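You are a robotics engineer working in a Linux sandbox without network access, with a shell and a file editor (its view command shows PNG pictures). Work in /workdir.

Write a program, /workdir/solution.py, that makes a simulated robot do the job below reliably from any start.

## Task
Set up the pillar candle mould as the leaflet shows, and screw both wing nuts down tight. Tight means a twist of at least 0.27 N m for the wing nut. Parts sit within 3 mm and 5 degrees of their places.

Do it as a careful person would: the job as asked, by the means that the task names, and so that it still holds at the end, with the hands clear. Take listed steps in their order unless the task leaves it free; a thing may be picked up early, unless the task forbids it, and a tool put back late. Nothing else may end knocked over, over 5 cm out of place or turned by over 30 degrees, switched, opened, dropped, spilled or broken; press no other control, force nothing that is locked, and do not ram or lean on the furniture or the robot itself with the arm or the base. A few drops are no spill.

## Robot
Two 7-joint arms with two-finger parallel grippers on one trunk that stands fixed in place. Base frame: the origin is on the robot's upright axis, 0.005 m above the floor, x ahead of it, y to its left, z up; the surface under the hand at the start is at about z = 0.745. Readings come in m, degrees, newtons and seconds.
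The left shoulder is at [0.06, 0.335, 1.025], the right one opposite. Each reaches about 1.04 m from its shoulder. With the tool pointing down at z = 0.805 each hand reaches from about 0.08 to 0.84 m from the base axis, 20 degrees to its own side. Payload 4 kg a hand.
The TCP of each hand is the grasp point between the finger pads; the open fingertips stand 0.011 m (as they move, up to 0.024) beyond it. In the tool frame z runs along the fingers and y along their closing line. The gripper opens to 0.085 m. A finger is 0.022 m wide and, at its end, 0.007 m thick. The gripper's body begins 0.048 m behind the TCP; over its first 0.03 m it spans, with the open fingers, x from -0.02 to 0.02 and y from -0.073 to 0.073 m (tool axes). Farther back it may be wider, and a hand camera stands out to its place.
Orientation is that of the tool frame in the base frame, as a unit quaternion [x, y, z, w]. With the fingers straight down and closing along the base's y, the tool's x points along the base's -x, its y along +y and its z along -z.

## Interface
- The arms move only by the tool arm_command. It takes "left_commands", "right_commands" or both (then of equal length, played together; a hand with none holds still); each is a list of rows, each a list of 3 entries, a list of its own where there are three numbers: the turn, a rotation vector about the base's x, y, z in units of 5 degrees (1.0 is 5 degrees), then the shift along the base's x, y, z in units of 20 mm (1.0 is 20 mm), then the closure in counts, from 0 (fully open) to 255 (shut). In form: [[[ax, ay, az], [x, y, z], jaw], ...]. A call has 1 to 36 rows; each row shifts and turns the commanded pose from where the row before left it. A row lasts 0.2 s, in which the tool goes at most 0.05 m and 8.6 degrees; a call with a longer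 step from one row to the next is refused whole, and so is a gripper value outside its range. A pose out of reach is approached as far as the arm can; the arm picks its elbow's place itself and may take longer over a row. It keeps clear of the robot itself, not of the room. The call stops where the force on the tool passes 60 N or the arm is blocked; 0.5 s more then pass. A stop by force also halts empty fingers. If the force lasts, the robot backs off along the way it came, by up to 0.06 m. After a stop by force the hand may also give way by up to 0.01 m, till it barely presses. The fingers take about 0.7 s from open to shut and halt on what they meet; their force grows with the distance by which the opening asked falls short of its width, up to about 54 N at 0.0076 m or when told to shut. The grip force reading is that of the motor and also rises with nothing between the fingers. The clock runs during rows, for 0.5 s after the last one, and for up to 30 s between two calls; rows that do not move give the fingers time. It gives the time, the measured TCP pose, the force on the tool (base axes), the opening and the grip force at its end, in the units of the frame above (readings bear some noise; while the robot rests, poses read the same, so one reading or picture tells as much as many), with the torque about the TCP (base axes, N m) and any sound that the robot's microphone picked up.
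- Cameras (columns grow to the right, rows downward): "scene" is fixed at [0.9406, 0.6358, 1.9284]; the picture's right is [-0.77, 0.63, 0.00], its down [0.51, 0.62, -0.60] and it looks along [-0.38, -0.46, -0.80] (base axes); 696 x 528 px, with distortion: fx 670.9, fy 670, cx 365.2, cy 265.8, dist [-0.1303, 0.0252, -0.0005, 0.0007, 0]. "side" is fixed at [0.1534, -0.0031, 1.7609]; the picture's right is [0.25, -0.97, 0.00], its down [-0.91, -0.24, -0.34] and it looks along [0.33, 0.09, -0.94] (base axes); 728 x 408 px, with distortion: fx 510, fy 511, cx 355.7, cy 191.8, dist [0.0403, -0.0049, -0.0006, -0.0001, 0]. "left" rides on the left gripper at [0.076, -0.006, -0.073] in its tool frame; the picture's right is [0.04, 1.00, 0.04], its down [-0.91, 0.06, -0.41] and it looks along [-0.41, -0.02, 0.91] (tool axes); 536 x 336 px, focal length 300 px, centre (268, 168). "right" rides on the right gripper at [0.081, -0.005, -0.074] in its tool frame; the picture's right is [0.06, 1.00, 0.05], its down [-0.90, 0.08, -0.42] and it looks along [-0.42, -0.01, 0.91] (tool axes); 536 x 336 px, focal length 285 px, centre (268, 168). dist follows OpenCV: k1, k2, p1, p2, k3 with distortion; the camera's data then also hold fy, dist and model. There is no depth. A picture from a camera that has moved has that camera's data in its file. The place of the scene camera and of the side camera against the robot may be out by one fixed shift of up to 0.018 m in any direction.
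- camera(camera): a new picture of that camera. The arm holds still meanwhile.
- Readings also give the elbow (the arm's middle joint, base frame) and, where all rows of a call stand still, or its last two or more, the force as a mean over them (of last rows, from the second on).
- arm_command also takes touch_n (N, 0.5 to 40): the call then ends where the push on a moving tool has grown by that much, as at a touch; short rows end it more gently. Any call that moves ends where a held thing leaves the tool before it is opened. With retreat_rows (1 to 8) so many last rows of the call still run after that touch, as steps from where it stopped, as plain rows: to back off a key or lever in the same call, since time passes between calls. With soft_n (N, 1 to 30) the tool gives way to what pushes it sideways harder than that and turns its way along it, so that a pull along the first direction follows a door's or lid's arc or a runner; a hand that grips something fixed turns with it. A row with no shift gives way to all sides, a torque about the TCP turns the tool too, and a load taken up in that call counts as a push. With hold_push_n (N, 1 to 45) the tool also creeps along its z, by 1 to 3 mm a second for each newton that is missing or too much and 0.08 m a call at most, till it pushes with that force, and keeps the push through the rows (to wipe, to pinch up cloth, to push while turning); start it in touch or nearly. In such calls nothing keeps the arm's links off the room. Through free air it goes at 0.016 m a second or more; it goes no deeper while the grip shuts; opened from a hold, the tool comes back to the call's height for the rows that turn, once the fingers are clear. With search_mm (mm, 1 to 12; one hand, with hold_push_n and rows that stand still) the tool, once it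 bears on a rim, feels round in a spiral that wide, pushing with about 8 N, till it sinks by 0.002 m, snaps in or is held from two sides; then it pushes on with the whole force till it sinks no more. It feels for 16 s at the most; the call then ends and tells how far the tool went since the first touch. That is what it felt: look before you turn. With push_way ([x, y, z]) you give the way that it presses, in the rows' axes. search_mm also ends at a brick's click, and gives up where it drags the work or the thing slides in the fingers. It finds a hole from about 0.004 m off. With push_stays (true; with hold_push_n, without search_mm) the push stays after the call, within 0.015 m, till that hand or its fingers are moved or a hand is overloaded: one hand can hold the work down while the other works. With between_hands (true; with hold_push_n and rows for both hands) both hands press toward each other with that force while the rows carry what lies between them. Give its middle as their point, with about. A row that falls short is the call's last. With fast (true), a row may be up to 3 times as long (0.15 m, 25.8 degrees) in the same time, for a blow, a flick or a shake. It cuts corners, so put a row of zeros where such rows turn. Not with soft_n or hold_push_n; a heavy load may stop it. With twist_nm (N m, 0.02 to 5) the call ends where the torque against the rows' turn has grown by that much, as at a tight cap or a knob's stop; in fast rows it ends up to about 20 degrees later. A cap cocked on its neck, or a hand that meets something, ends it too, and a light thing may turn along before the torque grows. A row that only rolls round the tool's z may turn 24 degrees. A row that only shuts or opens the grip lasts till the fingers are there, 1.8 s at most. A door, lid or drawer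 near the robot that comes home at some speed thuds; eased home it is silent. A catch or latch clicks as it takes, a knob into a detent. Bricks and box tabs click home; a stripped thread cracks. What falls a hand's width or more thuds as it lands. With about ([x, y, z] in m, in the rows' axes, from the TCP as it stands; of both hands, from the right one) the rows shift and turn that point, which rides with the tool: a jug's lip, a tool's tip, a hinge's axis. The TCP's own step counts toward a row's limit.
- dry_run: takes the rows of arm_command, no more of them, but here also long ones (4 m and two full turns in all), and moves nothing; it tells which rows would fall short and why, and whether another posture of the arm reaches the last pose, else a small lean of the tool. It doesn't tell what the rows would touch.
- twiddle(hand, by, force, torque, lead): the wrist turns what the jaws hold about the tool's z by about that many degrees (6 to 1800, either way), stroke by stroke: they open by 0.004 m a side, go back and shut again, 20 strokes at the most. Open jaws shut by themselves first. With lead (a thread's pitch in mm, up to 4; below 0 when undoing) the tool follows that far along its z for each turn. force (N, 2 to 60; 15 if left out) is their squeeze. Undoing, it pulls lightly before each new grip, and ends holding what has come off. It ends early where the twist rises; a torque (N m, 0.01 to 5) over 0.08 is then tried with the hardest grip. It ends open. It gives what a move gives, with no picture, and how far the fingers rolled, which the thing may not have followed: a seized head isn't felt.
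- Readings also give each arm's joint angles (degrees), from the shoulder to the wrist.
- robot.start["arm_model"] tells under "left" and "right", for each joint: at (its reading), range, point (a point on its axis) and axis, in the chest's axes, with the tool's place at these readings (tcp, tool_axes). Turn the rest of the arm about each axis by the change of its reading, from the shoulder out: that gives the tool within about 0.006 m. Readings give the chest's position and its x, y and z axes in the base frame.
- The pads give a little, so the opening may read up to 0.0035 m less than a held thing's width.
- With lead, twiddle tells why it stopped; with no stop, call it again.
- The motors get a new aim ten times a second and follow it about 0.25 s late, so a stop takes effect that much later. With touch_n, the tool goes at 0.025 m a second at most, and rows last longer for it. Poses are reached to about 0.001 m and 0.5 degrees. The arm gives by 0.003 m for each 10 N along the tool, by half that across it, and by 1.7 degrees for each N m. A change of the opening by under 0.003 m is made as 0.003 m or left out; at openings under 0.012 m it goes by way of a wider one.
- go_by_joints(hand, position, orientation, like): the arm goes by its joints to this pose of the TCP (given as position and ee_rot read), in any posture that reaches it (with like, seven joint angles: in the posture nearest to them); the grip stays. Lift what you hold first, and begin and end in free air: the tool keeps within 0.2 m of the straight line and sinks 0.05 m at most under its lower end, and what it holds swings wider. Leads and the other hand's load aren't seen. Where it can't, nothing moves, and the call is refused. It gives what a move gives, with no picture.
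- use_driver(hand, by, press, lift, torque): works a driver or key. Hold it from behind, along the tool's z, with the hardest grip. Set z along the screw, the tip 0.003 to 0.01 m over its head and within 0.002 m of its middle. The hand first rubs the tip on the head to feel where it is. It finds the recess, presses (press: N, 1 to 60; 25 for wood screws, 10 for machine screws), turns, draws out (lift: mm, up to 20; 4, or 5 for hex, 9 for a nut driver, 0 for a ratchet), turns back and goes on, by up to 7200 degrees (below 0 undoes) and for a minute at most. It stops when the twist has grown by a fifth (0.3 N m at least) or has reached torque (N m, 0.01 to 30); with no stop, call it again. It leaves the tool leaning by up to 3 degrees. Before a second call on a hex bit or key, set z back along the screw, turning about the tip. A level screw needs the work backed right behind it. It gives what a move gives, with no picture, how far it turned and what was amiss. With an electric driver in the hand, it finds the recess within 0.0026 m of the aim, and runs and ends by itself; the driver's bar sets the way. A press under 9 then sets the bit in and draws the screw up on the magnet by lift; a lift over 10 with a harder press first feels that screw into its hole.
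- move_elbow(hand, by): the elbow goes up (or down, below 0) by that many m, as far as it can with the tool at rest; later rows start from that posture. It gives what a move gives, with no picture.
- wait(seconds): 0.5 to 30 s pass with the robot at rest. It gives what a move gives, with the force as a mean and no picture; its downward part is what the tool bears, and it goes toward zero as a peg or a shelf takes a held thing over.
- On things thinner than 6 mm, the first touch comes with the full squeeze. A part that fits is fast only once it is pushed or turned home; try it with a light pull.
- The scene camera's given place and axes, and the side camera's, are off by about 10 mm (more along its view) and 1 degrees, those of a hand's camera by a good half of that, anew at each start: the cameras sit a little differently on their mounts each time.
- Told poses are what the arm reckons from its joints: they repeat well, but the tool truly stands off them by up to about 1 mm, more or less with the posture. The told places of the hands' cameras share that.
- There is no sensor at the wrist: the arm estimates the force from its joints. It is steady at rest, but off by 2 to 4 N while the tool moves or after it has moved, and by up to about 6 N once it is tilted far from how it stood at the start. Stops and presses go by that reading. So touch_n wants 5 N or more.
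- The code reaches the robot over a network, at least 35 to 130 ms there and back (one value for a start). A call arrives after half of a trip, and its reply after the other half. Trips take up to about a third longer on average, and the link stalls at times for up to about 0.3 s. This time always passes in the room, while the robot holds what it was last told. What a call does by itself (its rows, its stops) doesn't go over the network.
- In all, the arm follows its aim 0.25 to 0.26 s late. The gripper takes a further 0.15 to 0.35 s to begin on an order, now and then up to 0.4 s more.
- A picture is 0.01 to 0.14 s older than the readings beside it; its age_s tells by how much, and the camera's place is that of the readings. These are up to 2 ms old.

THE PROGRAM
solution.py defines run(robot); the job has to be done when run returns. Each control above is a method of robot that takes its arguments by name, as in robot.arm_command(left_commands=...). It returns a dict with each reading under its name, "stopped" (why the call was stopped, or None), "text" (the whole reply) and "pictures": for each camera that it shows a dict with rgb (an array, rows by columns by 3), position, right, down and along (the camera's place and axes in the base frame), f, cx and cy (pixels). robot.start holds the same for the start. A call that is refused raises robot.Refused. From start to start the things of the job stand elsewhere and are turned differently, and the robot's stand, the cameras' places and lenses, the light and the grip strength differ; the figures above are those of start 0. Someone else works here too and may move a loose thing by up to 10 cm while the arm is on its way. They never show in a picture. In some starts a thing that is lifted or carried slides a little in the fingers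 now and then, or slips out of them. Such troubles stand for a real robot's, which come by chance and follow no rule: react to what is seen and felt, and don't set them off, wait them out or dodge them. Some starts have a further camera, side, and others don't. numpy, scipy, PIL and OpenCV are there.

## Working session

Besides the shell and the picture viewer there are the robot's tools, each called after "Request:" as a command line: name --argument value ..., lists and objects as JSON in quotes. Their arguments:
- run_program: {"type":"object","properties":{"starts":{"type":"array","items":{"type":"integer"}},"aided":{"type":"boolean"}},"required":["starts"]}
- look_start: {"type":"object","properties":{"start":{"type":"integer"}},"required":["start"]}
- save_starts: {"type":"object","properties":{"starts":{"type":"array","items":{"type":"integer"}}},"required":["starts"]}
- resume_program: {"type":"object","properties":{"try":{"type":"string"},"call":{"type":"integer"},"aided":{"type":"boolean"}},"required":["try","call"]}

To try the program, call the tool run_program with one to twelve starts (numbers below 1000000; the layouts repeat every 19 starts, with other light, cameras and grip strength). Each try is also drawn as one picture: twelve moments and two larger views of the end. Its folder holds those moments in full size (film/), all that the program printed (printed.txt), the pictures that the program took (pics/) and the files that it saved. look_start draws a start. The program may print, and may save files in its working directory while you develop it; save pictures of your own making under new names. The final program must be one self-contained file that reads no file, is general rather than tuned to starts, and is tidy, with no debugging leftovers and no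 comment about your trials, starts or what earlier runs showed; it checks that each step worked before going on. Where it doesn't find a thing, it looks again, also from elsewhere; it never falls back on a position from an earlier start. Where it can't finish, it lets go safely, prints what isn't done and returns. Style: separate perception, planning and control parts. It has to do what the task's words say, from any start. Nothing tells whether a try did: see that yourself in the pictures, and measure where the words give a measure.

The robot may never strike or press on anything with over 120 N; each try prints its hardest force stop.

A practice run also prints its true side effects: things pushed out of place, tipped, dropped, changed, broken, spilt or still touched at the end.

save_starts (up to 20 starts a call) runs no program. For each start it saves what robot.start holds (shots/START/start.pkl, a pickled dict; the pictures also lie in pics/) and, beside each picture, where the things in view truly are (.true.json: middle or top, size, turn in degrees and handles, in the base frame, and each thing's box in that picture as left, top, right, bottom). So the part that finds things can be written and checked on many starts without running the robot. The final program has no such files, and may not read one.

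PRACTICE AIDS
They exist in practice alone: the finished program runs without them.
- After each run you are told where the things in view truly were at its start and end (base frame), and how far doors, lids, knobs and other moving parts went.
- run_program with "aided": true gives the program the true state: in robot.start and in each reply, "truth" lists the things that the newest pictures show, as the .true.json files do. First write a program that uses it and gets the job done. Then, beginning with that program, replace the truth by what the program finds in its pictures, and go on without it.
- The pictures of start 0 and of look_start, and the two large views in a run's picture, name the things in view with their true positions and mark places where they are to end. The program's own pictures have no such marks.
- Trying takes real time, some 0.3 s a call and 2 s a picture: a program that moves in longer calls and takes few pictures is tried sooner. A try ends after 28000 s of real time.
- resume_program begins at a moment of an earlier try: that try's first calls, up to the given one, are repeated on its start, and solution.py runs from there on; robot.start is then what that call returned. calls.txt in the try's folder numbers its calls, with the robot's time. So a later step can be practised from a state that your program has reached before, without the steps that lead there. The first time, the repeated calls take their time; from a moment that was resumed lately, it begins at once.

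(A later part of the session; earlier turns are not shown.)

Request:
run_program --starts '[19,21,22,25,27,28,29,30,32,33,35,37]' --aided true

```text
start 19: the program ran to its end; ended at 1022 s after 639 calls; force stops 0; side effects: none; picture: runs/025_start19/film.png
truly, at the start (base frame, m): mould base middle [0.547, -0.068, 0.808], turned 105.0 degrees; wick pin middle [0.474, 0.194, 0.813], turned -152.0 degrees; mould half middle [0.492, 0.377, 0.804], turned 47.0 degrees; mould half middle [0.557, 0.354, 0.804], turned -4.0 degrees; clamp band middle [0.49, -0.258, 0.767], turned 121.0 degrees; top bar middle [0.698, -0.285, 0.77], turned 48.0 degrees; wing nut middle [0.535, -0.188, 0.763], turned -172.0 degrees; wing nut middle [0.627, -0.183, 0.762], turned 124.0 degrees; mould half board middle [0.59, 0.278, 0.751], turned -94.0 degrees; mould clamp board middle [0.612, -0.299, 0.755], turned -88.0 degrees
truly, at the end (base frame, m): mould base middle [0.545, -0.068, 0.808], turned 104.0 degrees; wick pin middle [0.545, -0.068, 0.809], turned -167.0 degrees; mould half middle [0.548, -0.081, 0.804], turned -76.0 degrees; mould half middle [0.542, -0.055, 0.804], turned 104.0 degrees; clamp band middle [0.545, -0.068, 0.81], turned -76.0 degrees; top bar middle [0.546, -0.068, 0.857], turned 104.0 degrees; wing nut middle [0.531, -0.01, 0.872], turned -105.0 degrees; wing nut middle [0.559, -0.125, 0.872], turned 55.0 degrees
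#435 A wing nut is tight.
#497 Setback: the nut is not where it was thought to be.
#634 A wing nut is tight.
#639 The mould is set up and both wing nuts are tight.

start 21: the program ran to its end; ended at 4054 s after 2259 calls; force stops 0; side effects: none; picture: runs/025_start21/film.png
truly, at the start (base frame, m): mould base middle [0.551, 0.136, 0.812], turned -145.0 degrees; wick pin middle [0.53, 0.468, 0.816], turned 166.0 degrees; mould half middle [0.392, 0.373, 0.807], turned 97.0 degrees; mould half middle [0.542, 0.336, 0.807], turned 140.0 degrees; clamp band middle [0.446, -0.133, 0.77], turned 146.0 degrees; top bar middle [0.627, -0.139, 0.772], turned -90.0 degrees; wing nut middle [0.456, -0.25, 0.765], turned -106.0 degrees; wing nut middle [0.533, -0.252, 0.765], turned 70.0 degrees; mould half board middle [0.48, 0.449, 0.753], turned -84.0 degrees; mould clamp board middle [0.546, -0.139, 0.758], turned -90.0 degrees; mould leaflet middle [0.783, 0.179, 0.881], turned -83.0 degrees
truly, at the end (base frame, m): mould base middle [0.551, 0.136, 0.812], turned -145.0 degrees; wick pin middle [0.551, 0.136, 0.813], turned 142.0 degrees; mould half middle [0.523, 0.426, 0.807], turned -3.0 degrees; mould half middle [0.54, 0.128, 0.808], turned -145.0 degrees; clamp band middle [0.446, -0.133, 0.77], turned 146.0 degrees; top bar middle [0.627, -0.139, 0.772], turned -90.0 degrees; wing nut middle [0.456, -0.25, 0.765], turned -106.0 degrees; wing nut middle [0.533, -0.252, 0.765], turned 70.0 degrees
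#2257 Giving up: too many tries have failed.
#2259 Not done: placing a half, placing a band, placing a bar, placing a nut, placing a nut, tightening a nut, tightening a nut.

start 22: the program ran to its end; ended at 941 s after 575 calls; force stops 0; side effects: none; picture: runs/025_start22/film.png
truly, at the start (base frame, m): mould base middle [0.544, -0.131, 0.819], turned 72.0 degrees; wick pin middle [0.659, 0.142, 0.824], turned 87.0 degrees; mould half middle [0.533, 0.188, 0.815], turned 35.0 degrees; mould half middle [0.501, 0.105, 0.815], turned -120.0 degrees; clamp band middle [0.417, -0.278, 0.779], turned 124.0 degrees; top bar middle [0.579, -0.395, 0.782], turned 42.0 degrees; wing nut middle [0.633, -0.434, 0.774], turned 93.0 degrees; wing nut middle [0.514, -0.396, 0.774], turned -23.0 degrees; mould clamp board middle [0.512, -0.379, 0.767], turned -108.0 degrees; mould half board middle [0.566, 0.188, 0.762], turned -110.0 degrees; mould leaflet middle [0.819, -0.135, 0.89], turned -95.0 degrees
truly, at the end (base frame, m): mould base middle [0.544, -0.13, 0.819], turned 70.0 degrees; wick pin middle [0.544, -0.13, 0.82], turned 50.0 degrees; mould half middle [0.549, -0.117, 0.816], turned 70.0 degrees; mould half middle [0.539, -0.142, 0.816], turned -110.0 degrees; clamp band middle [0.544, -0.129, 0.821], turned -110.0 degrees; top bar middle [0.544, -0.13, 0.868], turned 70.0 degrees; wing nut middle [0.524, -0.185, 0.883], turned -59.0 degrees; wing nut middle [0.565, -0.074, 0.883], turned 133.0 degrees
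#382 A wing nut is tight.
#570 A wing nut is tight.
#575 The mould is set up and both wing nuts are tight.

start 25: the program ran to its end; ended at 3894 s after 2327 calls; force stops 0; side effects: none; picture: runs/025_start25/film.png
truly, at the start (base frame, m): mould base middle [0.492, 0.053, 0.814], turned 114.0 degrees; wick pin middle [0.383, 0.384, 0.818], turned -74.0 degrees; mould half middle [0.4, 0.226, 0.81], turned 104.0 degrees; mould half middle [0.516, 0.202, 0.81], turned -116.0 degrees; clamp band middle [0.476, -0.378, 0.773], turned -90.0 degrees; top bar middle [0.611, -0.253, 0.775], turned -73.0 degrees; wing nut middle [0.574, -0.382, 0.769], turned 103.0 degrees; wing nut middle [0.512, -0.148, 0.767], turned 152.0 degrees; mould clamp board middle [0.544, -0.275, 0.761], turned -80.0 degrees; mould half board middle [0.494, 0.329, 0.758], turned -79.0 degrees; mould leaflet middle [0.793, 0.038, 0.885], turned -84.0 degrees
truly, at the end (base frame, m): mould base middle [0.492, 0.053, 0.814], turned 114.0 degrees; wick pin middle [0.492, 0.053, 0.815], turned -111.0 degrees; mould half middle [0.487, 0.065, 0.81], turned 114.0 degrees; mould half middle [0.479, 0.312, 0.81], turned 80.0 degrees; clamp band middle [0.476, -0.378, 0.773], turned -90.0 degrees; top bar middle [0.611, -0.253, 0.775], turned -73.0 degrees; wing nut middle [0.574, -0.382, 0.769], turned 103.0 degrees; wing nut middle [0.512, -0.148, 0.767], turned 152.0 degrees
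#99 Setback: the pin does not go into its seat.
#913 Setback: the part left the fingers.
#2325 Giving up: too many tries have failed.
#2327 Not done: placing a half, placing a band, placing a bar, placing a nut, placing a nut, tightening a nut, tightening a nut.

start 27: the program ran to its end; ended at 998 s after 592 calls; force stops 0; side effects: none; picture: runs/025_start27/film.png
truly, at the start (base frame, m): mould base middle [0.518, -0.137, 0.822], turned 160.0 degrees; wick pin middle [0.557, 0.172, 0.827], turned 50.0 degrees; mould half middle [0.565, 0.061, 0.818], turned -48.0 degrees; mould half middle [0.432, 0.245, 0.818], turned -98.0 degrees; clamp band middle [0.352, -0.443, 0.781], turned 147.0 degrees; top bar middle [0.559, -0.368, 0.784], turned 86.0 degrees; wing nut middle [0.443, -0.289, 0.776], turned -143.0 degrees; wing nut middle [0.424, -0.411, 0.776], turned -134.0 degrees; mould leaflet middle [0.751, -0.119, 0.891], turned -91.0 degrees; mould clamp board middle [0.47, -0.393, 0.768], turned -72.0 degrees; mould half board middle [0.464, 0.148, 0.764], turned -82.0 degrees
truly, at the end (base frame, m): mould base middle [0.517, -0.138, 0.822], turned 160.0 degrees; wick pin middle [0.517, -0.138, 0.824], turned 13.0 degrees; mould half middle [0.53, -0.143, 0.819], turned -20.0 degrees; mould half middle [0.504, -0.134, 0.819], turned 160.0 degrees; clamp band middle [0.518, -0.139, 0.825], turned 160.0 degrees; top bar middle [0.517, -0.139, 0.873], turned -20.0 degrees; wing nut middle [0.574, -0.159, 0.888], turned -110.0 degrees; wing nut middle [0.46, -0.118, 0.888], turned 86.0 degrees; black bag middle [0.188, 0.714, 0.957], its own corners [[0.053, 0.52, 0.957], [0.316, 0.516, 0.959], [0.323, 0.916, 0.956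], [0.059, 0.92, 0.956]], 100% lying open; mould clamp board middle [0.47, -0.393, 0.768], turned -72.0 degrees
#397 A wing nut is tight.
#587 A wing nut is tight.
#592 The mould is set up and both wing nuts are tight.

start 28: the program ran to its end; ended at 1597 s after 929 calls; force stops 0; side effects: none; picture: runs/025_start28/film.png
truly, at the start (base frame, m): mould base middle [0.577, 0.153, 0.808], turned -164.0 degrees; wick pin middle [0.412, 0.509, 0.814], turned 102.0 degrees; mould half middle [0.517, 0.48, 0.806], turned -84.0 degrees; mould half middle [0.578, 0.329, 0.806], turned -119.0 degrees; clamp band middle [0.453, -0.232, 0.77], turned 61.0 degrees; top bar middle [0.681, -0.182, 0.773], turned -76.0 degrees; wing nut middle [0.474, -0.161, 0.765], turned 169.0 degrees; wing nut middle [0.574, -0.163, 0.766], turned 99.0 degrees; mould clamp board middle [0.598, -0.202, 0.758], turned -76.0 degrees; mould half board middle [0.532, 0.434, 0.754], turned -97.0 degrees; mould leaflet middle [0.838, 0.043, 0.881], turned -85.0 degrees
truly, at the end (base frame, m): mould base middle [0.577, 0.153, 0.808], turned -164.0 degrees; wick pin middle [0.577, 0.153, 0.81], turned 71.0 degrees; mould half middle [0.702, 0.614, 0.761], turned -118.0 degrees; mould half middle [0.565, 0.149, 0.805], turned -164.0 degrees; clamp band middle [0.453, -0.232, 0.77], turned 61.0 degrees; top bar middle [0.681, -0.182, 0.773], turned -76.0 degrees; wing nut middle [0.474, -0.161, 0.765], turned 169.0 degrees; wing nut middle [0.574, -0.163, 0.766], turned 99.0 degrees
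#133 Setback: the part left the fingers.
#221 Setback: the half is not where it was thought to be.
#271 Setback: the part left the fingers.
#292 Setback: the part left the fingers.
#313 Setback: the part left the fingers.
#334 Setback: the part left the fingers.
#369 Setback: the half is not where it was thought to be.
#392 Setback: the part left the fingers.
#415 Setback: the part left the fingers.
#437 Setback: the part left the fingers.
#459 Setback: the part left the fingers.
#482 Setback: the part left the fingers.
#504 Setback: the part left the fingers.
#527 Setback: the part left the fingers.
#571 Setback: the part left the fingers.
#593 Setback: the part left the fingers.
#614 Setback: the part left the fingers.
#659 Setback: the part left the fingers.
#704 Setback: the part left the fingers.
#725 Setback: the part left the fingers.
#770 Setback: the part left the fingers.
#791 Setback: the part left the fingers.
#837 Setback: the part left the fingers.
#883 Setback: the part left the fingers.
#904 Setback: the part left the fingers.
#927 Setback: the fingers did not get the half.
#927 Giving up: too many tries have failed.
#929 Not done: placing a half, placing a band, placing a bar, placing a nut, placing a nut, tightening a nut, tightening a nut.

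start 29: the program ran to its end; ended at 1026 s after 619 calls; force stops 0; side effects: none; picture: runs/025_start29/film.png
truly, at the start (base frame, m): mould base middle [0.441, -0.041, 0.815], turned -100.0 degrees; wick pin middle [0.396, 0.144, 0.82], turned -162.0 degrees; mould half middle [0.521, 0.188, 0.81], turned -33.0 degrees; mould half middle [0.567, 0.322, 0.81], turned 44.0 degrees; clamp band middle [0.396, -0.226, 0.769], turned 133.0 degrees; top bar middle [0.5, -0.344, 0.769], turned 24.0 degrees; wing nut middle [0.433, -0.47, 0.764], turned -2.0 degrees; wing nut middle [0.516, -0.239, 0.763], turned -87.0 degrees; mould clamp board middle [0.43, -0.355, 0.757], turned -99.0 degrees; mould half board middle [0.472, 0.222, 0.754], turned -105.0 degrees; mould leaflet middle [0.716, -0.101, 0.881], turned -92.0 degrees
truly, at the end (base frame, m): mould base middle [0.442, -0.042, 0.815], turned -100.0 degrees; wick pin middle [0.442, -0.042, 0.817], turned -171.0 degrees; mould half middle [0.445, -0.028, 0.812], turned 80.0 degrees; mould half middle [0.44, -0.056, 0.812], turned -100.0 degrees; clamp band middle [0.442, -0.042, 0.818], turned -100.0 degrees; top bar middle [0.442, -0.042, 0.868], turned 80.0 degrees; wing nut middle [0.431, -0.104, 0.884], turned -87.0 degrees; wing nut middle [0.454, 0.021, 0.884], turned 67.0 degrees; mould clamp board middle [0.43, -0.355, 0.757], turned -99.0 degrees
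#429 A wing nut is tight.
#615 A wing nut is tight.
#619 The mould is set up and both wing nuts are tight.

start 30: the program ran to its end; ended at 390 s after 232 calls; force stops 0; side effects: none; picture: runs/025_start30/film.png
truly, at the start (base frame, m): mould base middle [0.444, -0.151, 0.819], turned -122.0 degrees; wick pin middle [0.387, 0.237, 0.823], turned 26.0 degrees; mould half middle [0.598, 0.148, 0.814], turned -2.0 degrees; mould half middle [0.374, 0.133, 0.814], turned 44.0 degrees; clamp band middle [0.516, -0.329, 0.776], turned -98.0 degrees; top bar middle [0.55, -0.461, 0.776], turned -137.0 degrees; wing nut middle [0.387, -0.409, 0.772], turned 49.0 degrees; wing nut middle [0.429, -0.498, 0.771], turned 15.0 degrees; mould clamp board middle [0.473, -0.44, 0.764], turned -93.0 degrees; mould leaflet middle [0.757, -0.151, 0.888], turned -94.0 degrees; mould half board middle [0.478, 0.145, 0.76], turned -97.0 degrees
truly, at the end (base frame, m): mould base middle [0.444, -0.151, 0.819], turned -122.0 degrees; wick pin middle [0.444, -0.15, 0.82], turned -6.0 degrees; mould half middle [0.437, -0.162, 0.816], turned -122.0 degrees; mould half middle [0.451, -0.139, 0.816], turned 58.0 degrees; clamp band middle [0.443, -0.151, 0.821], turned -122.0 degrees; top bar middle [0.515, -0.468, 0.77], turned -133.0 degrees; wing nut middle [0.387, -0.409, 0.772], turned 49.0 degrees; wing nut middle [0.429, -0.497, 0.771], turned 15.0 degrees; mould clamp board middle [0.473, -0.44, 0.764], turned -92.0 degrees; black bag middle [0.231, 0.713, 0.953], its own corners [[0.087, 0.526, 0.953], [0.35, 0.51, 0.956], [0.375, 0.908, 0.953], [0.112, 0.925, 0.953]], 100% lying open
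#206 Setback: the bar is no longer where it was.
#226 Setback: the fingers did not get the bar.
solution.py:301: RuntimeWarning: invalid value encountered in sqrt
  return np.sqrt(0.05715 ** 2 - (width / 2 - 0.005) ** 2) - 0.0321
#232 CRASH ValueError('cannot convert float NaN to integer')

start 32: the program ran to its end; ended at 869 s after 567 calls; force stops 0; side effects: none; picture: runs/025_start32/film.png
truly, at the start (base frame, m): mould base middle [0.524, -0.129, 0.821], turned -99.0 degrees; wick pin middle [0.53, 0.095, 0.826], turned 24.0 degrees; mould half middle [0.482, 0.238, 0.817], turned 143.0 degrees; mould half middle [0.391, 0.107, 0.817], turned -132.0 degrees; clamp band middle [0.391, -0.379, 0.78], turned -65.0 degrees; top bar middle [0.587, -0.368, 0.782], turned -86.0 degrees; wing nut middle [0.381, -0.285, 0.775], turned 63.0 degrees; wing nut middle [0.484, -0.526, 0.765], turned 173.0 degrees; mould half board middle [0.514, 0.143, 0.764], turned -97.0 degrees; mould clamp board middle [0.507, -0.374, 0.768], turned -86.0 degrees; mould leaflet middle [0.795, -0.123, 0.891], turned -94.0 degrees
truly, at the end (base frame, m): mould base middle [0.524, -0.129, 0.821], turned -99.0 degrees; wick pin middle [0.524, -0.129, 0.823], turned 14.0 degrees; mould half middle [0.526, -0.115, 0.818], turned 81.0 degrees; mould half middle [0.522, -0.141, 0.818], turned -99.0 degrees; clamp band middle [0.524, -0.128, 0.824], turned 81.0 degrees; top bar middle [0.524, -0.129, 0.871], turned -100.0 degrees; wing nut middle [0.534, -0.07, 0.886], turned -51.0 degrees; wing nut middle [0.515, -0.187, 0.886], turned 115.0 degrees; black bag middle [0.257, 0.709, 0.957], its own corners [[0.116, 0.52, 0.957], [0.378, 0.507,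 0.96], [0.398, 0.906, 0.957], [0.135, 0.919, 0.957]], 100% lying open
#393 A wing nut is tight.
#562 A wing nut is tight.
#567 The mould is set up and both wing nuts are tight.

start 33: the program ran to its end; ended at 1066 s after 690 calls; force stops 0; side effects: none; picture: runs/025_start33/film.png
truly, at the start (base frame, m): mould base middle [0.525, 0.068, 0.812], turned -46.0 degrees; wick pin middle [0.576, 0.431, 0.816], turned 77.0 degrees; mould half middle [0.677, 0.355, 0.807], turned 179.0 degrees; mould half middle [0.457, 0.396, 0.807], turned 154.0 degrees; clamp band middle [0.437, -0.279, 0.766], turned 35.0 degrees; top bar middle [0.637, -0.217, 0.768], turned -77.0 degrees; wing nut middle [0.451, -0.099, 0.751], turned -18.0 degrees; wing nut middle [0.604, -0.101, 0.761], turned -163.0 degrees; mould clamp board middle [0.554, -0.236, 0.754], turned -77.0 degrees; mould half board middle [0.555, 0.345, 0.75], turned -84.0 degrees
truly, at the end (base frame, m): mould base middle [0.526, 0.069, 0.812], turned -47.0 degrees; wick pin middle [0.526, 0.069, 0.813], turned 29.0 degrees; mould half middle [0.515, 0.079, 0.808], turned 133.0 degrees; mould half middle [0.535, 0.058, 0.808], turned -47.0 degrees; clamp band middle [0.525, 0.069, 0.814], turned 133.0 degrees; top bar middle [0.526, 0.068, 0.864], turned -47.0 degrees; wing nut middle [0.482, 0.115, 0.881], turned -59.0 degrees; wing nut middle [0.569, 0.022, 0.881], turned 119.0 degrees
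#463 A wing nut is tight.
#500 Setback: the nut is not where it was thought to be.
#686 A wing nut is tight.
#690 The mould is set up and both wing nuts are tight.

start 35: the program ran to its end; ended at 1004 s after 612 calls; force stops 0; side effects: none; picture: runs/025_start35/film.png
truly, at the start (base frame, m): mould base middle [0.591, -0.095, 0.808], turned 166.0 degrees; wick pin middle [0.772, 0.284, 0.813], turned 131.0 degrees; mould half middle [0.763, 0.098, 0.804], turned 169.0 degrees; mould half middle [0.654, 0.142, 0.804], turned 157.0 degrees; clamp band middle [0.518, -0.292, 0.764], turned -142.0 degrees; top bar middle [0.708, -0.322, 0.766], turned 95.0 degrees; wing nut middle [0.627, -0.395, 0.759], turned 115.0 degrees; wing nut middle [0.666, -0.397, 0.759], turned -111.0 degrees; mould clamp board middle [0.635, -0.335, 0.752], turned -90.0 degrees; mould half board middle [0.663, 0.192, 0.749], turned -97.0 degrees
truly, at the end (base frame, m): mould base middle [0.601, -0.087, 0.808], turned 149.0 degrees; wick pin middle [0.6, -0.087, 0.809], turned 85.0 degrees; mould half middle [0.589, -0.08, 0.804], turned 149.0 degrees; mould half middle [0.613, -0.094, 0.804], turned -31.0 degrees; clamp band middle [0.601, -0.087, 0.81], turned 149.0 degrees; top bar middle [0.601, -0.087, 0.859], turned -31.0 degrees; wing nut middle [0.653, -0.118, 0.875], turned 102.0 degrees; wing nut middle [0.548, -0.055, 0.875], turned 103.0 degrees
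#397 A wing nut is tight.
#608 A wing nut is tight.
#612 The mould is set up and both wing nuts are tight.

start 37: the program ran to its end; ended at 1108 s after 677 calls; force stops 0; side effects: none; picture: runs/025_start37/film.png
truly, at the start (base frame, m): mould base middle [0.525, -0.014, 0.81], turned 53.0 degrees; wick pin middle [0.403, 0.179, 0.816], turned -38.0 degrees; mould half middle [0.438, 0.329, 0.807], turned 116.0 degrees; mould half middle [0.565, 0.189, 0.807], turned -168.0 degrees; clamp band middle [0.445, -0.448, 0.767], turned -23.0 degrees; top bar middle [0.645, -0.313, 0.774], turned -91.0 degrees; wing nut middle [0.521, -0.445, 0.757], turned -87.0 degrees; wing nut middle [0.549, -0.333, 0.766], turned -171.0 degrees; mould clamp board middle [0.559, -0.311, 0.759], turned -91.0 degrees; mould half board middle [0.5, 0.29, 0.754], turned -92.0 degrees; mould leaflet middle [0.815, -0.025, 0.881], turned -84.0 degrees
truly, at the end (base frame, m): mould base middle [0.525, -0.014, 0.81], turned 53.0 degrees; wick pin middle [0.525, -0.013, 0.812], turned -45.0 degrees; mould half middle [0.533, -0.003, 0.807], turned 53.0 degrees; mould half middle [0.517, -0.024, 0.807], turned -127.0 degrees; clamp band middle [0.525, -0.013, 0.813], turned 53.0 degrees; top bar middle [0.525, -0.013, 0.859], turned -127.0 degrees; wing nut middle [0.561, 0.033, 0.874], turned 87.0 degrees; wing nut middle [0.49, -0.061, 0.874], turned -100.0 degrees
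#100 Setback: the part left the fingers.
#167 Setback: the arm finds no way: it found no way there; nothing moved.
#469 A wing nut is tight.
#672 A wing nut is tight.
#677 The mould is set up and both wing nuts are tight.
```

```bash
cd /workdir && sed -n 1,60p runs/025_start21/ov/log.txt | cut -c1-210; echo ......; grep -n "plan" runs/025_start25/ov/log.txt | head -20 | cut -c1-200
```

```text
#52 91s stock ['band [445.4 -134.3] t0', 'bar [625.7 -139.9] t10', 'half [541.5 336.1] t0', 'half [392.1 372.4] t0', 'pin [530.3 468.1] t0', 'nut [455. -250.6] t115', 'nut [532.1 -252.5] t108']
#58 115s relocate pin 0.89 2 moved [-0.1 -0.1 1.8] err [0.2 0. 0.2] t0/0
#58 115s plan left w3.9 lean 0>0 seat 0 to [550.8 135.8 756.4] t0 0s
#64 124s confirm True 0.88 [-0.1 -0.3 0.2] err [0.1 -0.2 0.4] t0/0
#67 129s pick w3.6 [-0.7 -0. 0.5]
#72 139s load pin 0.88 [0.5 -0.1 -0.1] [-0. -0.5 -0.] err [0.1 -0.2 1.] t0/0
#72 139s mould True 0.78 [0.6 0.1 -0.] -0.0 err [0.2 0.2 -0.7]
#74 142s feel True [-0.6 -0. 4.7] f [-0.1 0.1 1.9]
#84 153s seat True pin 0.89 [0.9 -0. 0.8] err [0.9 0.4 0.9] t0/0 mould True 0.83 [-0.3 -0.2 -0.1] -0.1 err [0.1 -0.1 -0.8]
A pin is in its seat.
#90 159s relocate half 0.76 2 moved [0. 0.3 -0.4] err [-0.5 0.3 0.5] t0/0
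#90 159s plan left w48.2 lean 0>0 seat 1 to [550.8 135.7 760.1] t0 0s
#96 165s confirm True 0.81 [0.3 -0.3 0.1] err [-0.2 0.1 0.6] t0/0
#99 170s pick w48.4 [-0.5 0.4 0.4]
#104 185s load half 0.84 [0.2 -0. 4.7] [0. 0.3 -0.1] err [0. 0.3 0.4] t0/0
#104 185s mould True 0.75 [-0.2 0.1 0.] 0.1 err [-0.1 -0.2 -0.8]
#106 188s feel True [0.7 0.3 4.8] f [-0.8 0.4 -0.7]
#116 199s seat True half 0.82 [-0.8 0.4 0.5] err [0.1 -0.5 0.5] t0/0 mould True 0.70 [-0.6 -0.2 -0.2] -0.2 err [-0.5 -0.6 -1.] pin 0.82
A half is in its seat.
#124 208s relocate half 0.70 2 moved [0.2 0.3 0.4] err [0.3 -0.3 0.5] t0/0
#124 208s plan left rough w32.8 lean 0>0 seat None to [475.7 400.6 760.2] t0 15s
#130 233s confirm True 0.74 [-0. -0.1 0.1] err [0.2 -0.3 0.6] t0/0
#133 239s pick w8.1 [-0.6 -0.3 -1.2]
#137 244s feel True [-0.2 -0.1 3.2] f [-0.2 -0.5 -1.1]
#149 255s relocate half 0.68 2 moved [-0.3 -3.9 -0.8] err [-0.3 0.1 0.5] t0/0
#149 255s plan left rough w28.1 lean 0>0 seat None to [473.7 400.5 760.2] t0 14s
#155 277s confirm True 0.73 [0.2 -0.2 0.2] err [-0.1 -0.1 0.7] t0/0
#158 282s pick w8.1 [0.2 -0.6 0.5]
#162 287s feel True [-0.1 -0.5 3.6] f [-0.1 -0.4 -1.8]
#172 299s relocate half 0.68 2 moved [-0.4 -4.6 -0.7] err [-0.4 -0.6 0.6] t0/0
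#172 299s plan left rough w35.0 lean 0>0 seat None to [474.2 400.5 760.2] t0 16s
#178 323s confirm True 0.81 [0. 0. 0.1] err [-0.3 -0.5 0.7] t0/0
#181 328s pick w8.4 [0.4 0. -0.8]
#185 332s feel True [-0. -0.5 3.3] f [0.1 -0.9 -2.3]
#197 344s relocate half 0.68 2 moved [-1. -4. -0.7] err [0. -0. 0.5] t0/0
#197 344s plan left rough w39.6 lean 0>0 seat None to [472.2 400.6 760.2] t0 15s
#203 367s confirm True 0.70 [0.2 -0.1 0.1] err [0.3 -0.2 0.7] t0/0
#206 373s pick w8.4 [-0.3 -0.1 -0.6]
#210 377s feel True [0.5 0.1 3.3] f [-0.3 -0.3 0.2]
#220 389s relocate half 0.67 2 moved [2. -4.2 -0.6] err [-0. -0.2 0.6] t0/0
#220 389s plan left rough w44.4 lean 0>0 seat None to [475.5 400.6 760.2] t0 15s
#226 412s confirm True 0.73 [0.2 0. 0.] err [0.1 -0.2 0.6] t0/0
#229 418s pick w8.7 [0.5 0.7 -0.6]
#233 422s feel True [0.3 -0.3 3.5] f [0.4 -0.3 -2.3]
#245 434s relocate half 0.72 2 moved [-2.4 -3.7 -0.9] err [-0.4 0.3 0.3] t0/0
#245 434s plan left rough w49.1 lean 0>0 seat None to [468.4 399. 760.2] t0 16s
#251 457s confirm True 0.72 [0.3 -0.1 0.3] err [-0.1 0.2 0.6] t0/0
#254 463s pick w8.4 [-0.6 0. -1.1]
#258 467s feel True [-0. 0.5 3.1] f [0.2 -0.2 -1.6]
#270 481s relocate half 0.68 2 moved [2.7 -3.7 -0.7] err [-0.3 0.3 0.5] t0/0
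#270 481s plan left rough w52.3 lean 0>0 seat None to [477.5 401. 760.2] t0 16s
#276 504s confirm True 0.69 [0.3 -0.1 0.1] err [-0. 0.3 0.6] t0/0
#279 510s pick w21.3 [0. -0.6 -0.8]
#283 514s feel True [-0.2 0. 3.6] f [0.8 -0.3 -0.8]
#295 526s relocate half 0.62 2 moved [7.4 -0.9 -0.8] err [0.4 0.1 0.4] t0/0
#295 526s plan left rough w54.9 lean 0>0 seat None to [477.7 404.1 760.2] t0 15s
#301 550s confirm True 0.71 [-0.2 -0.1 0.3] err [0.2 -0. 0.7] t0/0
#304 555s pick w52.1 [0.9 -0.3 -0.4]
#308 559s feel True [-0.1 -0.3 3.7] f [0.7 0.3 -1.9]
#318 570s relocate half 0.72 2 moved [-0.4 1.3 -0.9] err [-0.4 0.3 0.4] t0/0
......
3:#58 116s plan left w3.7 lean 0>0 seat 0 to [492.1 52.8 759.6] t0 0s
26:#113 221s plan left w3.7 lean 0>0 seat 0 to [491.7 52.7 759.6] t0 0s
35:#147 266s plan left w46.6 lean 0>0 seat 0 to [491.7 53. 763.3] t0 0s
44:#179 310s plan left rough w27.0 lean 0>0 seat None to [503.7 299.7 763.6] t0 15s
49:#204 355s plan left rough w33.5 lean 0>0 seat None to [508. 303.6 763.6] t0 10s
54:#229 395s plan left rough w33.2 lean 0>0 seat None to [504.1 308.4 763.6] t0 10s
59:#254 436s plan left rough w39.0 lean 0>0 seat None to [500.1 314.9 763.6] t0 11s
65:#280 476s plan left rough w31.7 lean 0>0 seat None to [507.5 317.8 763.6] t0 12s
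70:#305 517s plan left rough w32.9 lean 0>0 seat None to [504. 322.4 763.6] t0 12s
75:#330 558s plan left rough w33.3 lean 0>0 seat None to [502.1 322.9 763.6] t0 13s
80:#355 599s plan left rough w44.2 lean 0>0 seat None to [498.1 329.1 763.6] t0 12s
85:#380 640s plan left rough w33.4 lean 0>0 seat None to [508. 331.6 763.6] t0 11s
90:#405 681s plan left rough w33.0 lean 0>0 seat None to [504. 336.4 763.6] t0 12s
95:#430 723s plan left rough w44.5 lean 0>0 seat None to [502. 336.9 763.6] t0 10s
100:#453 762s plan left rough w51.2 lean 0>0 seat None to [507.5 334.7 763.6] t0 11s
105:#478 804s plan left rough w48.7 lean 0>0 seat None to [509.9 338.9 763.6] t0 13s
110:#501 844s plan left rough w44.5 lean 0>0 seat None to [517.9 337.6 763.6] t0 12s
116:#529 893s plan left rough w39.6 lean 0>0 seat None to [509.9 345.1 763.6] t0 11s
121:#554 936s plan left rough w29.4 lean 0>0 seat None to [517. 346.7 763.6] t0 12s
126:#579 978s plan left rough w38.9 lean 0>0 seat None to [515.9 346.9 763.6] t0 12s
```

```bash
cd /workdir && sed -n 8,75p runs/025_start28/ov/log.txt | cut -c1-210; echo ......; tail -42 runs/025_start30/ov/log.txt | cut -c1-200
```

```text
#72 141s feel False [-0. 0.3 5.2] f [0.5 0.5 7.]
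#83 153s seat True pin 0.87 [-0.2 0.3 -0.1] err [0.1 -0.7 -0.1] t0/0 mould True 0.82 [0.1 0. -0.1] -0.1 err [0.4 -1. 0.1]
A pin is in its seat.
#91 160s relocate half 0.77 2 moved [0.4 -0.7 -1.3] err [0.3 -0.6 0.4] t0/0
#91 160s plan left w46.1 lean 0>0 seat 1 to [577.1 151.9 759.3] t0 0s
#97 169s confirm True 0.87 [0.2 0.2 -0.1] err [0.5 -0.4 0.2] t0/0
#100 175s pick w45.9 [0.6 -0.2 0.3]
#105 185s load half 0.77 [1. -0. -0.3] [0.1 -0.1 -0.] err [0.7 -0.3 0.6] t0/0
#105 185s mould True 0.73 [0.2 0. 0.3] 0.2 err [0.6 -0.9 0.4]
#107 188s feel True [-0.1 0.1 4.5] f [1.2 1. -0.5]
#117 199s seat True half 0.86 [-0.6 0.2 0.2] err [0.5 -1. 0.8] t0/0 mould True 0.80 [-0.2 -0.4 0.] -0.3 err [0.5 -1.3 0.4] pin 0.81
A half is in its seat.
#123 204s relocate half 0.76 2 moved [-0.1 0.2 -1.6] err [0.6 -0.4 0.1] t0/0
#123 204s plan left rough w28.7 lean 0>0 seat None to [510.8 486.9 759.9] t0 12s
#129 225s confirm True 0.77 [-0.3 0.1 0.1] err [0.3 -0.3 0.1] t0/0
#132 230s pick w25.9 [-0.4 0.2 -0.2]
#133 231s !! stopped:stopped in row 2 (left hand): the held thing left the tool; the commanded pose is now the measured one
Setback: the part left the fingers.
#143 243s stock ['half [525.5 484.4] t0']
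#149 250s relocate half 0.75 2 moved [-0.1 -0.1 -0.5] err [0.4 -0.6 -0.1] t0/0
#149 250s plan left rough w26.9 lean 0>0 seat None to [525.7 484.7 759.9] t0 12s
#155 268s confirm True 0.77 [-0.1 -0.2 0.2] err [0.3 -0.8 0.1] t0/0
#158 274s pick w8.4 [0.5 1. 0.6]
#161 278s feel True [0.5 -0.1 5.1] f [0.2 0.3 -0.9]
#163 280s feel True [0.5 -0.2 24.4] f [-0.7 0.5 -0.7]
#175 292s relocate half 0.67 2 moved [0.6 3. 0.4] err [0.6 -1. 0.3] t0/0
#175 292s plan left rough w32.6 lean 0>0 seat None to [526. 484.8 759.9] t0 12s
#181 311s confirm True 0.73 [0.1 0.2 0.2] err [0.7 -0.8 0.5] t0/0
#184 316s pick w8.1 [-0. -0.1 0.9]
#188 321s feel True [0.1 -0.3 4.6] f [-0.7 -0.2 0.9]
#198 331s relocate half 0.71 2 moved [0.9 3.1 0.5] err [-0.1 -0.9 0.4] t0/0
#198 331s plan left rough w38.6 lean 0>0 seat None to [527.9 484.9 759.9] t0 11s
#204 349s confirm True 0.78 [0.1 0.1 0.] err [0. -0.8 0.4] t0/0
#207 354s pick w9.2 [0.1 0.3 0.7]
#211 359s feel True [0.3 -0.1 4.5] f [3.5 -0.5 1.5]
#215 364s !! heard:thud
#221 370s relocate half 0.00 2 moved [-0.1 2.7 0.2] err [-125.1 -126.3 42.1] t7/100
Setback: the half is not where it was thought to be.
#228 379s stock []
#234 389s stock ['half [658.5 615.9] t96']
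#240 400s relocate half 0.76 2 moved [-6.7 -15.4 3.1] err [-1.1 -0.4 -2.8] t99/100
#240 400s plan left rough w72.2 lean 8>8 seat None to [737. 563.1 783.7] t99 2s
#244 408s confirm True 0.73 [0.2 0.1 0.2] err [-1. -0.3 -2.5] t99/100
#247 413s pick w54.0 [-0.2 0.7 -0.9]
#251 419s feel False [0.2 0.1 2.3] f [-0.3 0. 2.8]
#262 432s relocate half 0.80 2 moved [0. -0. -2.6] err [1. -1. 0.7] t97/97
#262 432s plan left rough w96.7 lean 7>7 seat None to [734. 563.7 779.] t97 2s
#267 440s confirm True 0.82 [0.1 0.5 0.4] err [1.1 -0.5 1.1] t97/97
#270 445s pick w85.3 [1.1 0.1 -5.]
Setback: the part left the fingers.
#278 454s stock ['half [756.9 602.6] t91']
#284 463s relocate half 0.77 2 moved [-0.3 -0.1 -2.9] err [0.7 0.4 0.8] t97/97
#284 463s plan left rough w101.1 lean 6>6 seat None to [733.1 564.2 779.1] t97 2s
#289 472s confirm True 0.82 [0.1 -0.2 0.2] err [0.8 0.2 1.] t97/97
#291 475s pick w85.3 [1. -0.7 -33.3]
Setback: the part left the fingers.
#299 484s stock ['half [757.3 600.7] t90']
#305 493s relocate half 0.77 2 moved [-0.1 0.6 0.6] err [0.2 -0.7 0.7] t90/90
#305 493s plan left rough w86.5 lean 7>7 seat None to [780. 641.3 774.3] t90 12s
#309 509s confirm True 0.73 [0.2 0.1 0.2] err [0.4 -0.6 0.9] t90/90
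#312 514s pick w85.3 [0.2 -0.3 0.1]
Setback: the part left the fingers.
#320 524s stock ['half [757.2 601.] t90']
#326 533s relocate half 0.80 2 moved [0.1 0.6 0.3] err [0.3 -0.5 0.6] t90/90
#326 533s plan left rough w102.0 lean 7>7 seat None to [732.1 562.7 774.4] t90 2s
#331 542s confirm True 0.80 [0.3 -0. 0.1] err [0.5 -0.5 0.7] t90/90
#333 545s pick w85.3 [0.9 0.4 -34.1]
Setback: the part left the fingers.
......
    step()
    ~~~~^^
  File "solution.py", line 2088, in advance
    self.move_on(part, views)
    ~~~~~~~~~~~~^^^^^^^^^^^^^
  File "solution.py", line 2132, in move_on
    transfer = Planner(self.scene, part, self.crew.arms, self.shunned).plan()
  File "solution.py", line 2226, in <lambda>
    old=getattr(cls,name); setattr(cls,name,lambda *a,**k:f(old,*a,**k))
                                                          ~^^^^^^^^^^^^
  File "solution.py", line 2264, in _
    t0=time.process_time(); T=old(s)
                              ~~~^^^
  File "solution.py", line 1514, in plan
    or first_transfer(source, seats + self._rests(grasps), self.arms) or self._pull_clear())
                                                                         ~~~~~~~~~~~~~~~~^^
  File "solution.py", line 1560, in _pull_clear
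    options = [best_transfer(source, self._stop(grasps, shift(spot) @ lying, toll=toll, most_lean=20), self.arms)
               ~~~~~~~~~~~~~^^^^^^^^^^^^^^^^^^^^^^^^^^^^^^^^^^^^^^^^^^^^^^^^^^^^^^^^^^^^^^^^^^^^^^^^^^^^^^^^^^^^^
  File "solution.py", line 1472, in best_transfer
    if np.isinf(costs[arm, index]) or (source.check(index) and target.check(index)):
                                       ~~~~~~~~~~~~^^^^^^^
  File "solution.py", line 1451, in check
    elif (crowded(MM) or touches(PALM, tool, [part], 3 * MM)
          ~~~~~~~^^^^
  File "solution.py", line 1444, in crowded
    hands = [(fingers(grasp.width), tool)] + [(fingers(grasp.opening), pose) for pose in way]
                                               ~~~~~~~^^^^^^^^^^^^^^^
  File "solution.py", line 327, in fingers
    return fingers_shape(round(width / MM * 4) / 4)
  File "solution.py", line 316, in fingers_shape
    shape.lines(face[:-1], face[1:]).lines(back[3:5], back[4:]).lines(face[3::2], back[3::2])
    ~~~~~~~~~~~^^^^^^^^^^^^^^^^^^^^^
  File "solution.py", line 127, in lines
    points = self._along(a, b, False)
  File "solution.py", line 104, in _along
    count = max(1, int(np.ceil(np.linalg.norm(b - a) / self.step - 0.01)))
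                   ~~~^^^^^^^^^^^^^^^^^^^^^^^^^^^^^^^^^^^^^^^^^^^^^^^^^^^
ValueError: cannot convert float NaN to integer

CRASH ValueError('cannot convert float NaN to integer')
#232 390s cpu 34.500144959
```

```bash
cd /workdir && cat dev/src/c_parts.py; grep -n "def touches" -A22 dev/src/d1_fit.py; sed -n 36,60p runs/025_start30/ov/log.txt | cut -c1-200
```

```text
# ======================================================================
# Models: the kit, the gripper and the furniture, in millimetres
# ======================================================================

POST_X, STUD_TOP, THREAD_TOP, BAR_TOP, PITCH, BOARD = 62.0, 131.0, 129.0, 122.0, 1.25, 11.5


def base_shape():
    shape = Shape(3).prism(*block(170, 96, (0, 12))).circle(0, 22.2, 12)
    shape.loop(oblong(80.6, 74.6, 20)).loop(oblong(80.6, 74.6, 12))
    shape.loop(oblong(60.6, 54.6, 20)).loop(oblong(57, 51, 12))
    for side in (-1, 1):
        x = side * POST_X
        shape.solid(*block((side * 28.3, side * 40.3), 74.6, (12, 20)))
        shape.solid(*block(80.6, (side * 25.3, side * 37.3), (12, 20)))
        shape.solid(ring(10, 12, 8) + X * x, ring(10, 17, 8) + X * x)
        shape.rod(x, (7.5, 7.5), (17, 112)).circle(x, 7.5, 112)
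        shape.rod(x, (3.95, 3.95), (112, STUD_TOP - 1)).circle(x, 3, STUD_TOP)
    return shape


def pin_shape():
    shape = Shape(2).rod(0, (21.1, 21.1), (0, 3)).circle(0, 21.1, 3)
    return shape.rod(0, (2, 2), (3, 113.5)).rod(0, (2, 0.7), (113.5, 118))


def half_shape():
    def rim(x, y, z):
        return np.array([[0, -y, z], [x, -y, z], [x, y, z], [0, y, z]], float)

    shape = Shape(3).solid(*block((18, 22), 50, (0, 96.4))).solid(*block((18, 28), 50, (0, 44.8)))
    arc = np.array([heading(angle) * 18 for angle in np.linspace(-90, 90, 11)])
    for a, b in zip(arc, arc[1:]):
        wall = np.array([a, [20.7, a[1], 0], [20.7, b[1], 0], b])
        shape.solid(wall, wall + Z * 99.8)
    for line in (rim(20.7, 23.7, 99.8), rim(22, 25, 96.4), rim(28, 25, 0), arc, arc + Z * 99.8):
        shape.lines(line[:-1], line[1:])
    for side in (-1, 1):
        y, lip = side * 25, side * 18
        shape.solid(*block((0, 22), (lip, y), (0, 96.4))).solid(*block((0, 20.7), (lip, side * 23.7), (96, 99.8)))
        shape.lines([[0, y, 0], [0, lip, 0], [22, y, 44.8], [28, y, 0]],
                    [[0, y, 96.4], [0, lip, 99.8], [22, y, 96.4], [28, y, 44.8]])
    return shape.loop(oblong((22, 28), 50, 44.8))


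def band_shape():
    shape = Shape(3).lines(*block(51.2, 57.2, (0, 22)))
    for side, z in ((-1, 0), (1, 22)):
        shape.solid(*block((side * 22.6, side * 25.6), 57.2, (0, 22)))
        shape.solid(*block(51.2, (side * 25.6, side * 28.6), (0, 22)))
        shape.loop(oblong(51.2, 57.2, z)).loop(oblong(45.2, 51.2, z))
    return shape


def bar_shape():
    shape = Shape(3).prism(*block(152, 20, (0, 10))).circle(0, 3.9, 10)
    return shape.circle(POST_X, 5.7, 10).circle(-POST_X, 5.7, 10)


def nut_shape():
    shape = Shape(1.4).rod(0, (8.5, 7), (0, 11))
    shape.circle(0, 8.5, 0).circle(0, 5, 0).circle(0, 7, 11).circle(0, 4.2, 11)
    wing = np.array([[6.7, 0, 12], [11.1, 0, 20], [16, 0, 21.9], [19.5, 0, 19.1], [19.5, 0, 13.2],
                     [13, 0, 4], [7.9, 0, 2.5]])
    for side in (-1, 1):
        shape.prism(wing * [side, 1, 1] - Y * 1.7, wing * [side, 1, 1] + Y * 1.7)
    return shape


def fingertip(width):
    """How far the fingertips stand beyond the TCP at this opening, both in metres."""
    return np.sqrt(0.05715 ** 2 - (width / 2 - 0.005) ** 2) - 0.0321


def pad_outline(width_mm, y):
    tip = fingertip(width_mm * MM) / MM
    return np.array([[-11, y, tip - 37.5], [-11, y, tip - 3.2], [-8.3, y, tip],
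                     [8.3, y, tip], [11, y, tip - 3.2], [11, y, tip - 37.5]])


@lru_cache(maxsize=None)
def fingers_shape(width_mm):
    """Both fingers with their linkage; only the pads have edges to be seen."""
    shape, inner, tip = Shape(3), width_mm / 2, fingertip(width_mm * MM) / MM
    for side in (-1, 1):
        face, back = (pad_outline(width_mm, side * (inner + depth)) for depth in (0.2, 6.9))
        shape.lines(face[:-1], face[1:]).lines(back[3:5], back[4:]).lines(face[3::2], back[3::2])
        shape.solid(*block(22, (face[0, 1], back[0, 1]), (tip - 37.5, tip)))
        levels = [oblong(x, (side * y0, side * y1), z) for x, y0, y1, z in (
            (20, inner + 6, inner + 12, tip - 4), (22, inner + 6, inner + 17, tip - 36),
            (28, inner + 2, inner + 31, tip - 36), (40, inner + 2, inner + 33, tip - 44), (40, 5, 72, -78))]
        for low, high in ((0, 1), (2, 3), (3, 4)):
            shape.solid(levels[low], levels[high])
    return shape


def fingers(width):
    return fingers_shape(round(width / MM * 4) / 4)


def palm_shape():
    """The gripper's body and the wrist, with the cameras on them."""
    shape = Shape(8).solid(*block(40, 40, (-78, -48))).solid(oblong(64, 80, -62), oblong(76, 90, -100))
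    shape.solid(ring(42, -100, 10), ring(42, -135, 10)).solid(ring(48, -135, 10), ring(48, -250, 10))
    shape.solid(ring(48, -250, 10), ring(60, -360, 10))
    shape.solid(*block((58, 106), 54, (-118, -70))).solid(*block((-55, 70), 40, (-125, -80)))
    return shape.solid(*block((30, 94), 92, (-168, -138)))


def leaflet_shape():
    """A sheet that leans back on its stand; the origin is the middle of its lower edge, x points behind it."""
    side = np.array([[0, 0, 0], [123, 0, 265], [193, 0, 0]], float)
    left, right = side + Y * 210, side - Y * 210
    return Shape(8).solid(left, right).loop(np.array([left[0], left[1], right[1], right[0]]))


def sticks_shape(length, width):
    """The two sticks that keep the bar off a wooden board of this size."""
    shape = Shape(3)
    for side in (-width, width):
        shape.prism(*block((0.18 * length, 0.394 * length), (0.136 * side, 0.168 * side), (BOARD, BOARD + 8)))
    return shape


PALM = palm_shape()


@dataclass
class Hold:
    """Two opposite faces to grip: the point between them, the closing line and their distance (mm).

    The fingertips reach past the point by one of the depths, best first, and stand aside by one of the offsets.
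    """
    point: tuple
    closing: np.ndarray
    width: float
    depths: tuple
    offsets: tuple = ()
    cost: float = 0.0


@dataclass(eq=False)
class Kind:
    """One kind of part.

    lies are the attitudes in which it rests and seats its places on the base; entry leads from a seat to
    just outside it. Let go with a tilt of up to slack degrees about its x, it still falls upright.
    """
    name: str
    scale: float
    shape: Shape
    lies: list
    holds: list
    seats: list
    entry: np.ndarray
    symmetries: list
    squeeze: float = 1.0
    slack: float = 0.0
    screwed: bool = False

    def resting(self, attitude):
        """The pose in this attitude with the middle over the origin and the lowest point on its level."""
        middle, skin = apply(attitude, self.shape.middle), apply(attitude, self.shape.skin)
        return shift(-np.r_[middle[:2], skin[:, 2].min()]) @ attitude

    def levelled(self, pose):
        """The pose, set upright if it nearly is."""
        pose = min((pose @ same for same in self.symmetries), key=lambda other: round(tilt_of(other)))
        upright = about(apply(pose, self.shape.middle), swing(pose[:3, 2], Z)) @ pose
        return upright if np.linalg.norm(apply(upright - pose, self.shape.skin), axis=1).max() < 2 * MM else pose

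    def body(self, pose, *doubt):
        return Body(self.name, self.shape, Belief(pose, *doubt))


def make_kit(scale):
    """The kinds of parts by name, in the order of the leaflet."""
    def kind(name, shape, lies, holds, seats, entry, turns, **traits):
        shape, mm = shape.scaled(scale), scale * MM
        seats = [turn(Z, yaw) @ shift([x * mm, 0, z * mm]) for x, z, yaw in seats]
        symmetries = [np.eye(4)] + [about(shape.middle * Z, rotation) for rotation in turns]
        return name, Kind(name, scale, shape, [np.eye(4)] + lies, holds, seats, entry * mm, symmetries, **traits)

    any_side = [turn(axis, 180) for axis in (X, Y, Z)]
    pin_holds = [Hold((0, 0, z), heading(way), 4, (14, 7, 3), cost=cost)
                 for z, cost in ((92, 0), (65, 2), (40, 3)) for way in range(0, 180, 30)]
    half_holds = [Hold((12.5, 0, 80), Y, 50, (14, 8, 2)), Hold((12.5, 0, 50), Y, 50, (8, 2), cost=2),
                  Hold((14, 0, 20), Y, 50, (14,), cost=3),
                  *(Hold((11, y, 75), X, 22, (12, 6), cost=4) for y in (-21.5, 21.5))]
    band_holds = [Hold((0, 0, 11), Y, 57.2, (2, -2), (8,)), Hold((0, 0, 11), X, 51.2, (2, -2), (8,), cost=0.5),
                  *(Hold((0, y, 11), Y, 3, (2, -2), cost=6) for y in (-27.1, 27.1))]
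    bar_holds = [*(Hold((x, 0, 5), Y, 20, (3.8, 2), cost=abs(x) / 12) for x in (0, 12, -12, 24, -24, 37, -37)),
                 Hold((0, 0, 5), Z, 10, (3, 0, -4), cost=3)]
    nut_holds = [Hold((0, 0, 16), X, 39, (10, 3.5, 2.7, 2, 1.3), (4, 6.5, 8)),
                 *(Hold((0, 0, 16), heading(roll), 38.6, abs(roll) / 3 + np.array([2, 1, 0]), (7,), cost=3)
                   for roll in (-15, -8, 8, 15))]
    return dict([
        kind("pin", pin_shape(), [turn(X, 100)], pin_holds, [(0, 8, 0)], Z * 19,
             [turn(Z, yaw) for yaw in range(30, 360, 30)]),
        kind("half", half_shape(), [turn(Y, -90), turn(Y, 93), turn(X, 90), turn(X, -90), turn(X, 180)], half_holds,
             [(0.35, 12, 0), (0.35, 12, 180)], Z * 15 + X * 3.5, []),
        kind("band", band_shape(), [turn(X, 90), turn(Y, 90)], band_holds, [(0, 56.8, 0)], Z * 62, any_side,
             squeeze=5 * MM),
        kind("bar", bar_shape(), [turn(X, 90)], bar_holds, [(0, 112, 0)], Z * 26, any_side, slack=50),
        kind("nut", nut_shape(), [turn(X, 114), turn(X, 96), turn(X, 138), turn(X, 88) @ turn(Z, 20),
                                  turn(X, 88) @ turn(Z, -20)], nut_holds,
             [(POST_X, THREAD_TOP, 0), (POST_X, THREAD_TOP, 180)], Z * 9, [turn(Z, 180)], slack=26, screwed=True)])


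48:def touches(shape, pose, bodies, margin):
49-    """Whether the shape at this pose comes nearer than the margin to one of the bodies."""
50-    for body in bodies:
51-        local = inverse(body.pose) @ pose
52-        middle = apply(local, shape.middle)
53-        if np.linalg.norm(middle - np.clip(middle, *body.shape.bounds)) > shape.radius + margin:
54-            continue
55-        if (body.shape.distance(apply(local, shape.skin), margin) < margin
56-                or shape.distance(apply(inverse(local), body.shape.skin), margin) < margin):
57-            return True
58-    return False
59-
60-
61-def camera_pose(picture):
62-    axes = Rotation.from_matrix(np.c_[picture["right"], picture["down"], picture["along"]]).as_matrix()
63-    return pose_of(axes, picture["position"])
64-
65-
66-class View:
67-    """A picture of a hand's camera. The mount is the camera's pose on the tool, the stance the tool's."""
68-
69-    def __init__(self, picture, mount, width):
70-        self.rgb, self.mount = picture["rgb"], mount
#190 328s seat False band 0.66 [0.6 0.5 -7.5] err [-0.1 0.4 -6.6] t5/0 mould True 0.61 [-0.5 0.5 1.1] -0.4 err [-1. -0.4 0.1] pin 0.82 half 0.75 half 0.71
#190 328s relocate band 0.29 2 moved [-1.1 0.3 -6.8] err [-0.8 -0.5 -7.2] t7/0
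#195 336s seat True band 0.72 [-0.2 0.8 0.4] err [-0.5 -0.2 0.8] t1/0 mould True 0.68 [0.1 -0.2 -0.4] 0.2 err [-0.7 -0.4 -0.3] pin 0.80 half 0.68 half 0.71
A band is in its seat.
#201 345s relocate bar 0.85 2 moved [-0.9 -0.1 -0.5] err [-1.4 -0.6 -1.] t5/6
#201 345s plan right w19.5 lean 5>0 seat 0 to [443.3 -151.4 864.5] t0 1s
#206 354s confirm False 0.07 [0. 0. 0.] err [29.6 7.4 1.] t5/26
#206 354s pick w29.6 [0.2 0.1 -19.1]
Setback: the bar is no longer where it was.
#215 366s relocate bar 0.60 2 moved [-18. 5.6 1.8] err [11.7 13. 2.8] t15/26
#215 366s plan right w19.5 lean 15>0 seat 0 to [443.3 -151.4 864.5] t0 0s
#219 373s confirm True 0.46 [0.8 -0.3 -0.3] err [12.4 12.6 2.5] t15/26
#226 382s pick w85.1 [-1.2 -33.8 -143.]
Setback: the fingers did not get the bar.
#232 390s relocate bar 0.71 2 moved [-7.4 0.8 -9.6] err [9.1 12.4 -3.1] t0/0
Traceback (most recent call last):
  File "solution.py", line 2282, in run
    try: plain_run(tape)
         ~~~~~~~~~^^^^^^
  File "solution.py", line 2169, in run
    job.work()
    ~~~~~~~~^^
  File "solution.py", line 2054, in work
    step()
    ~~~~^^
```

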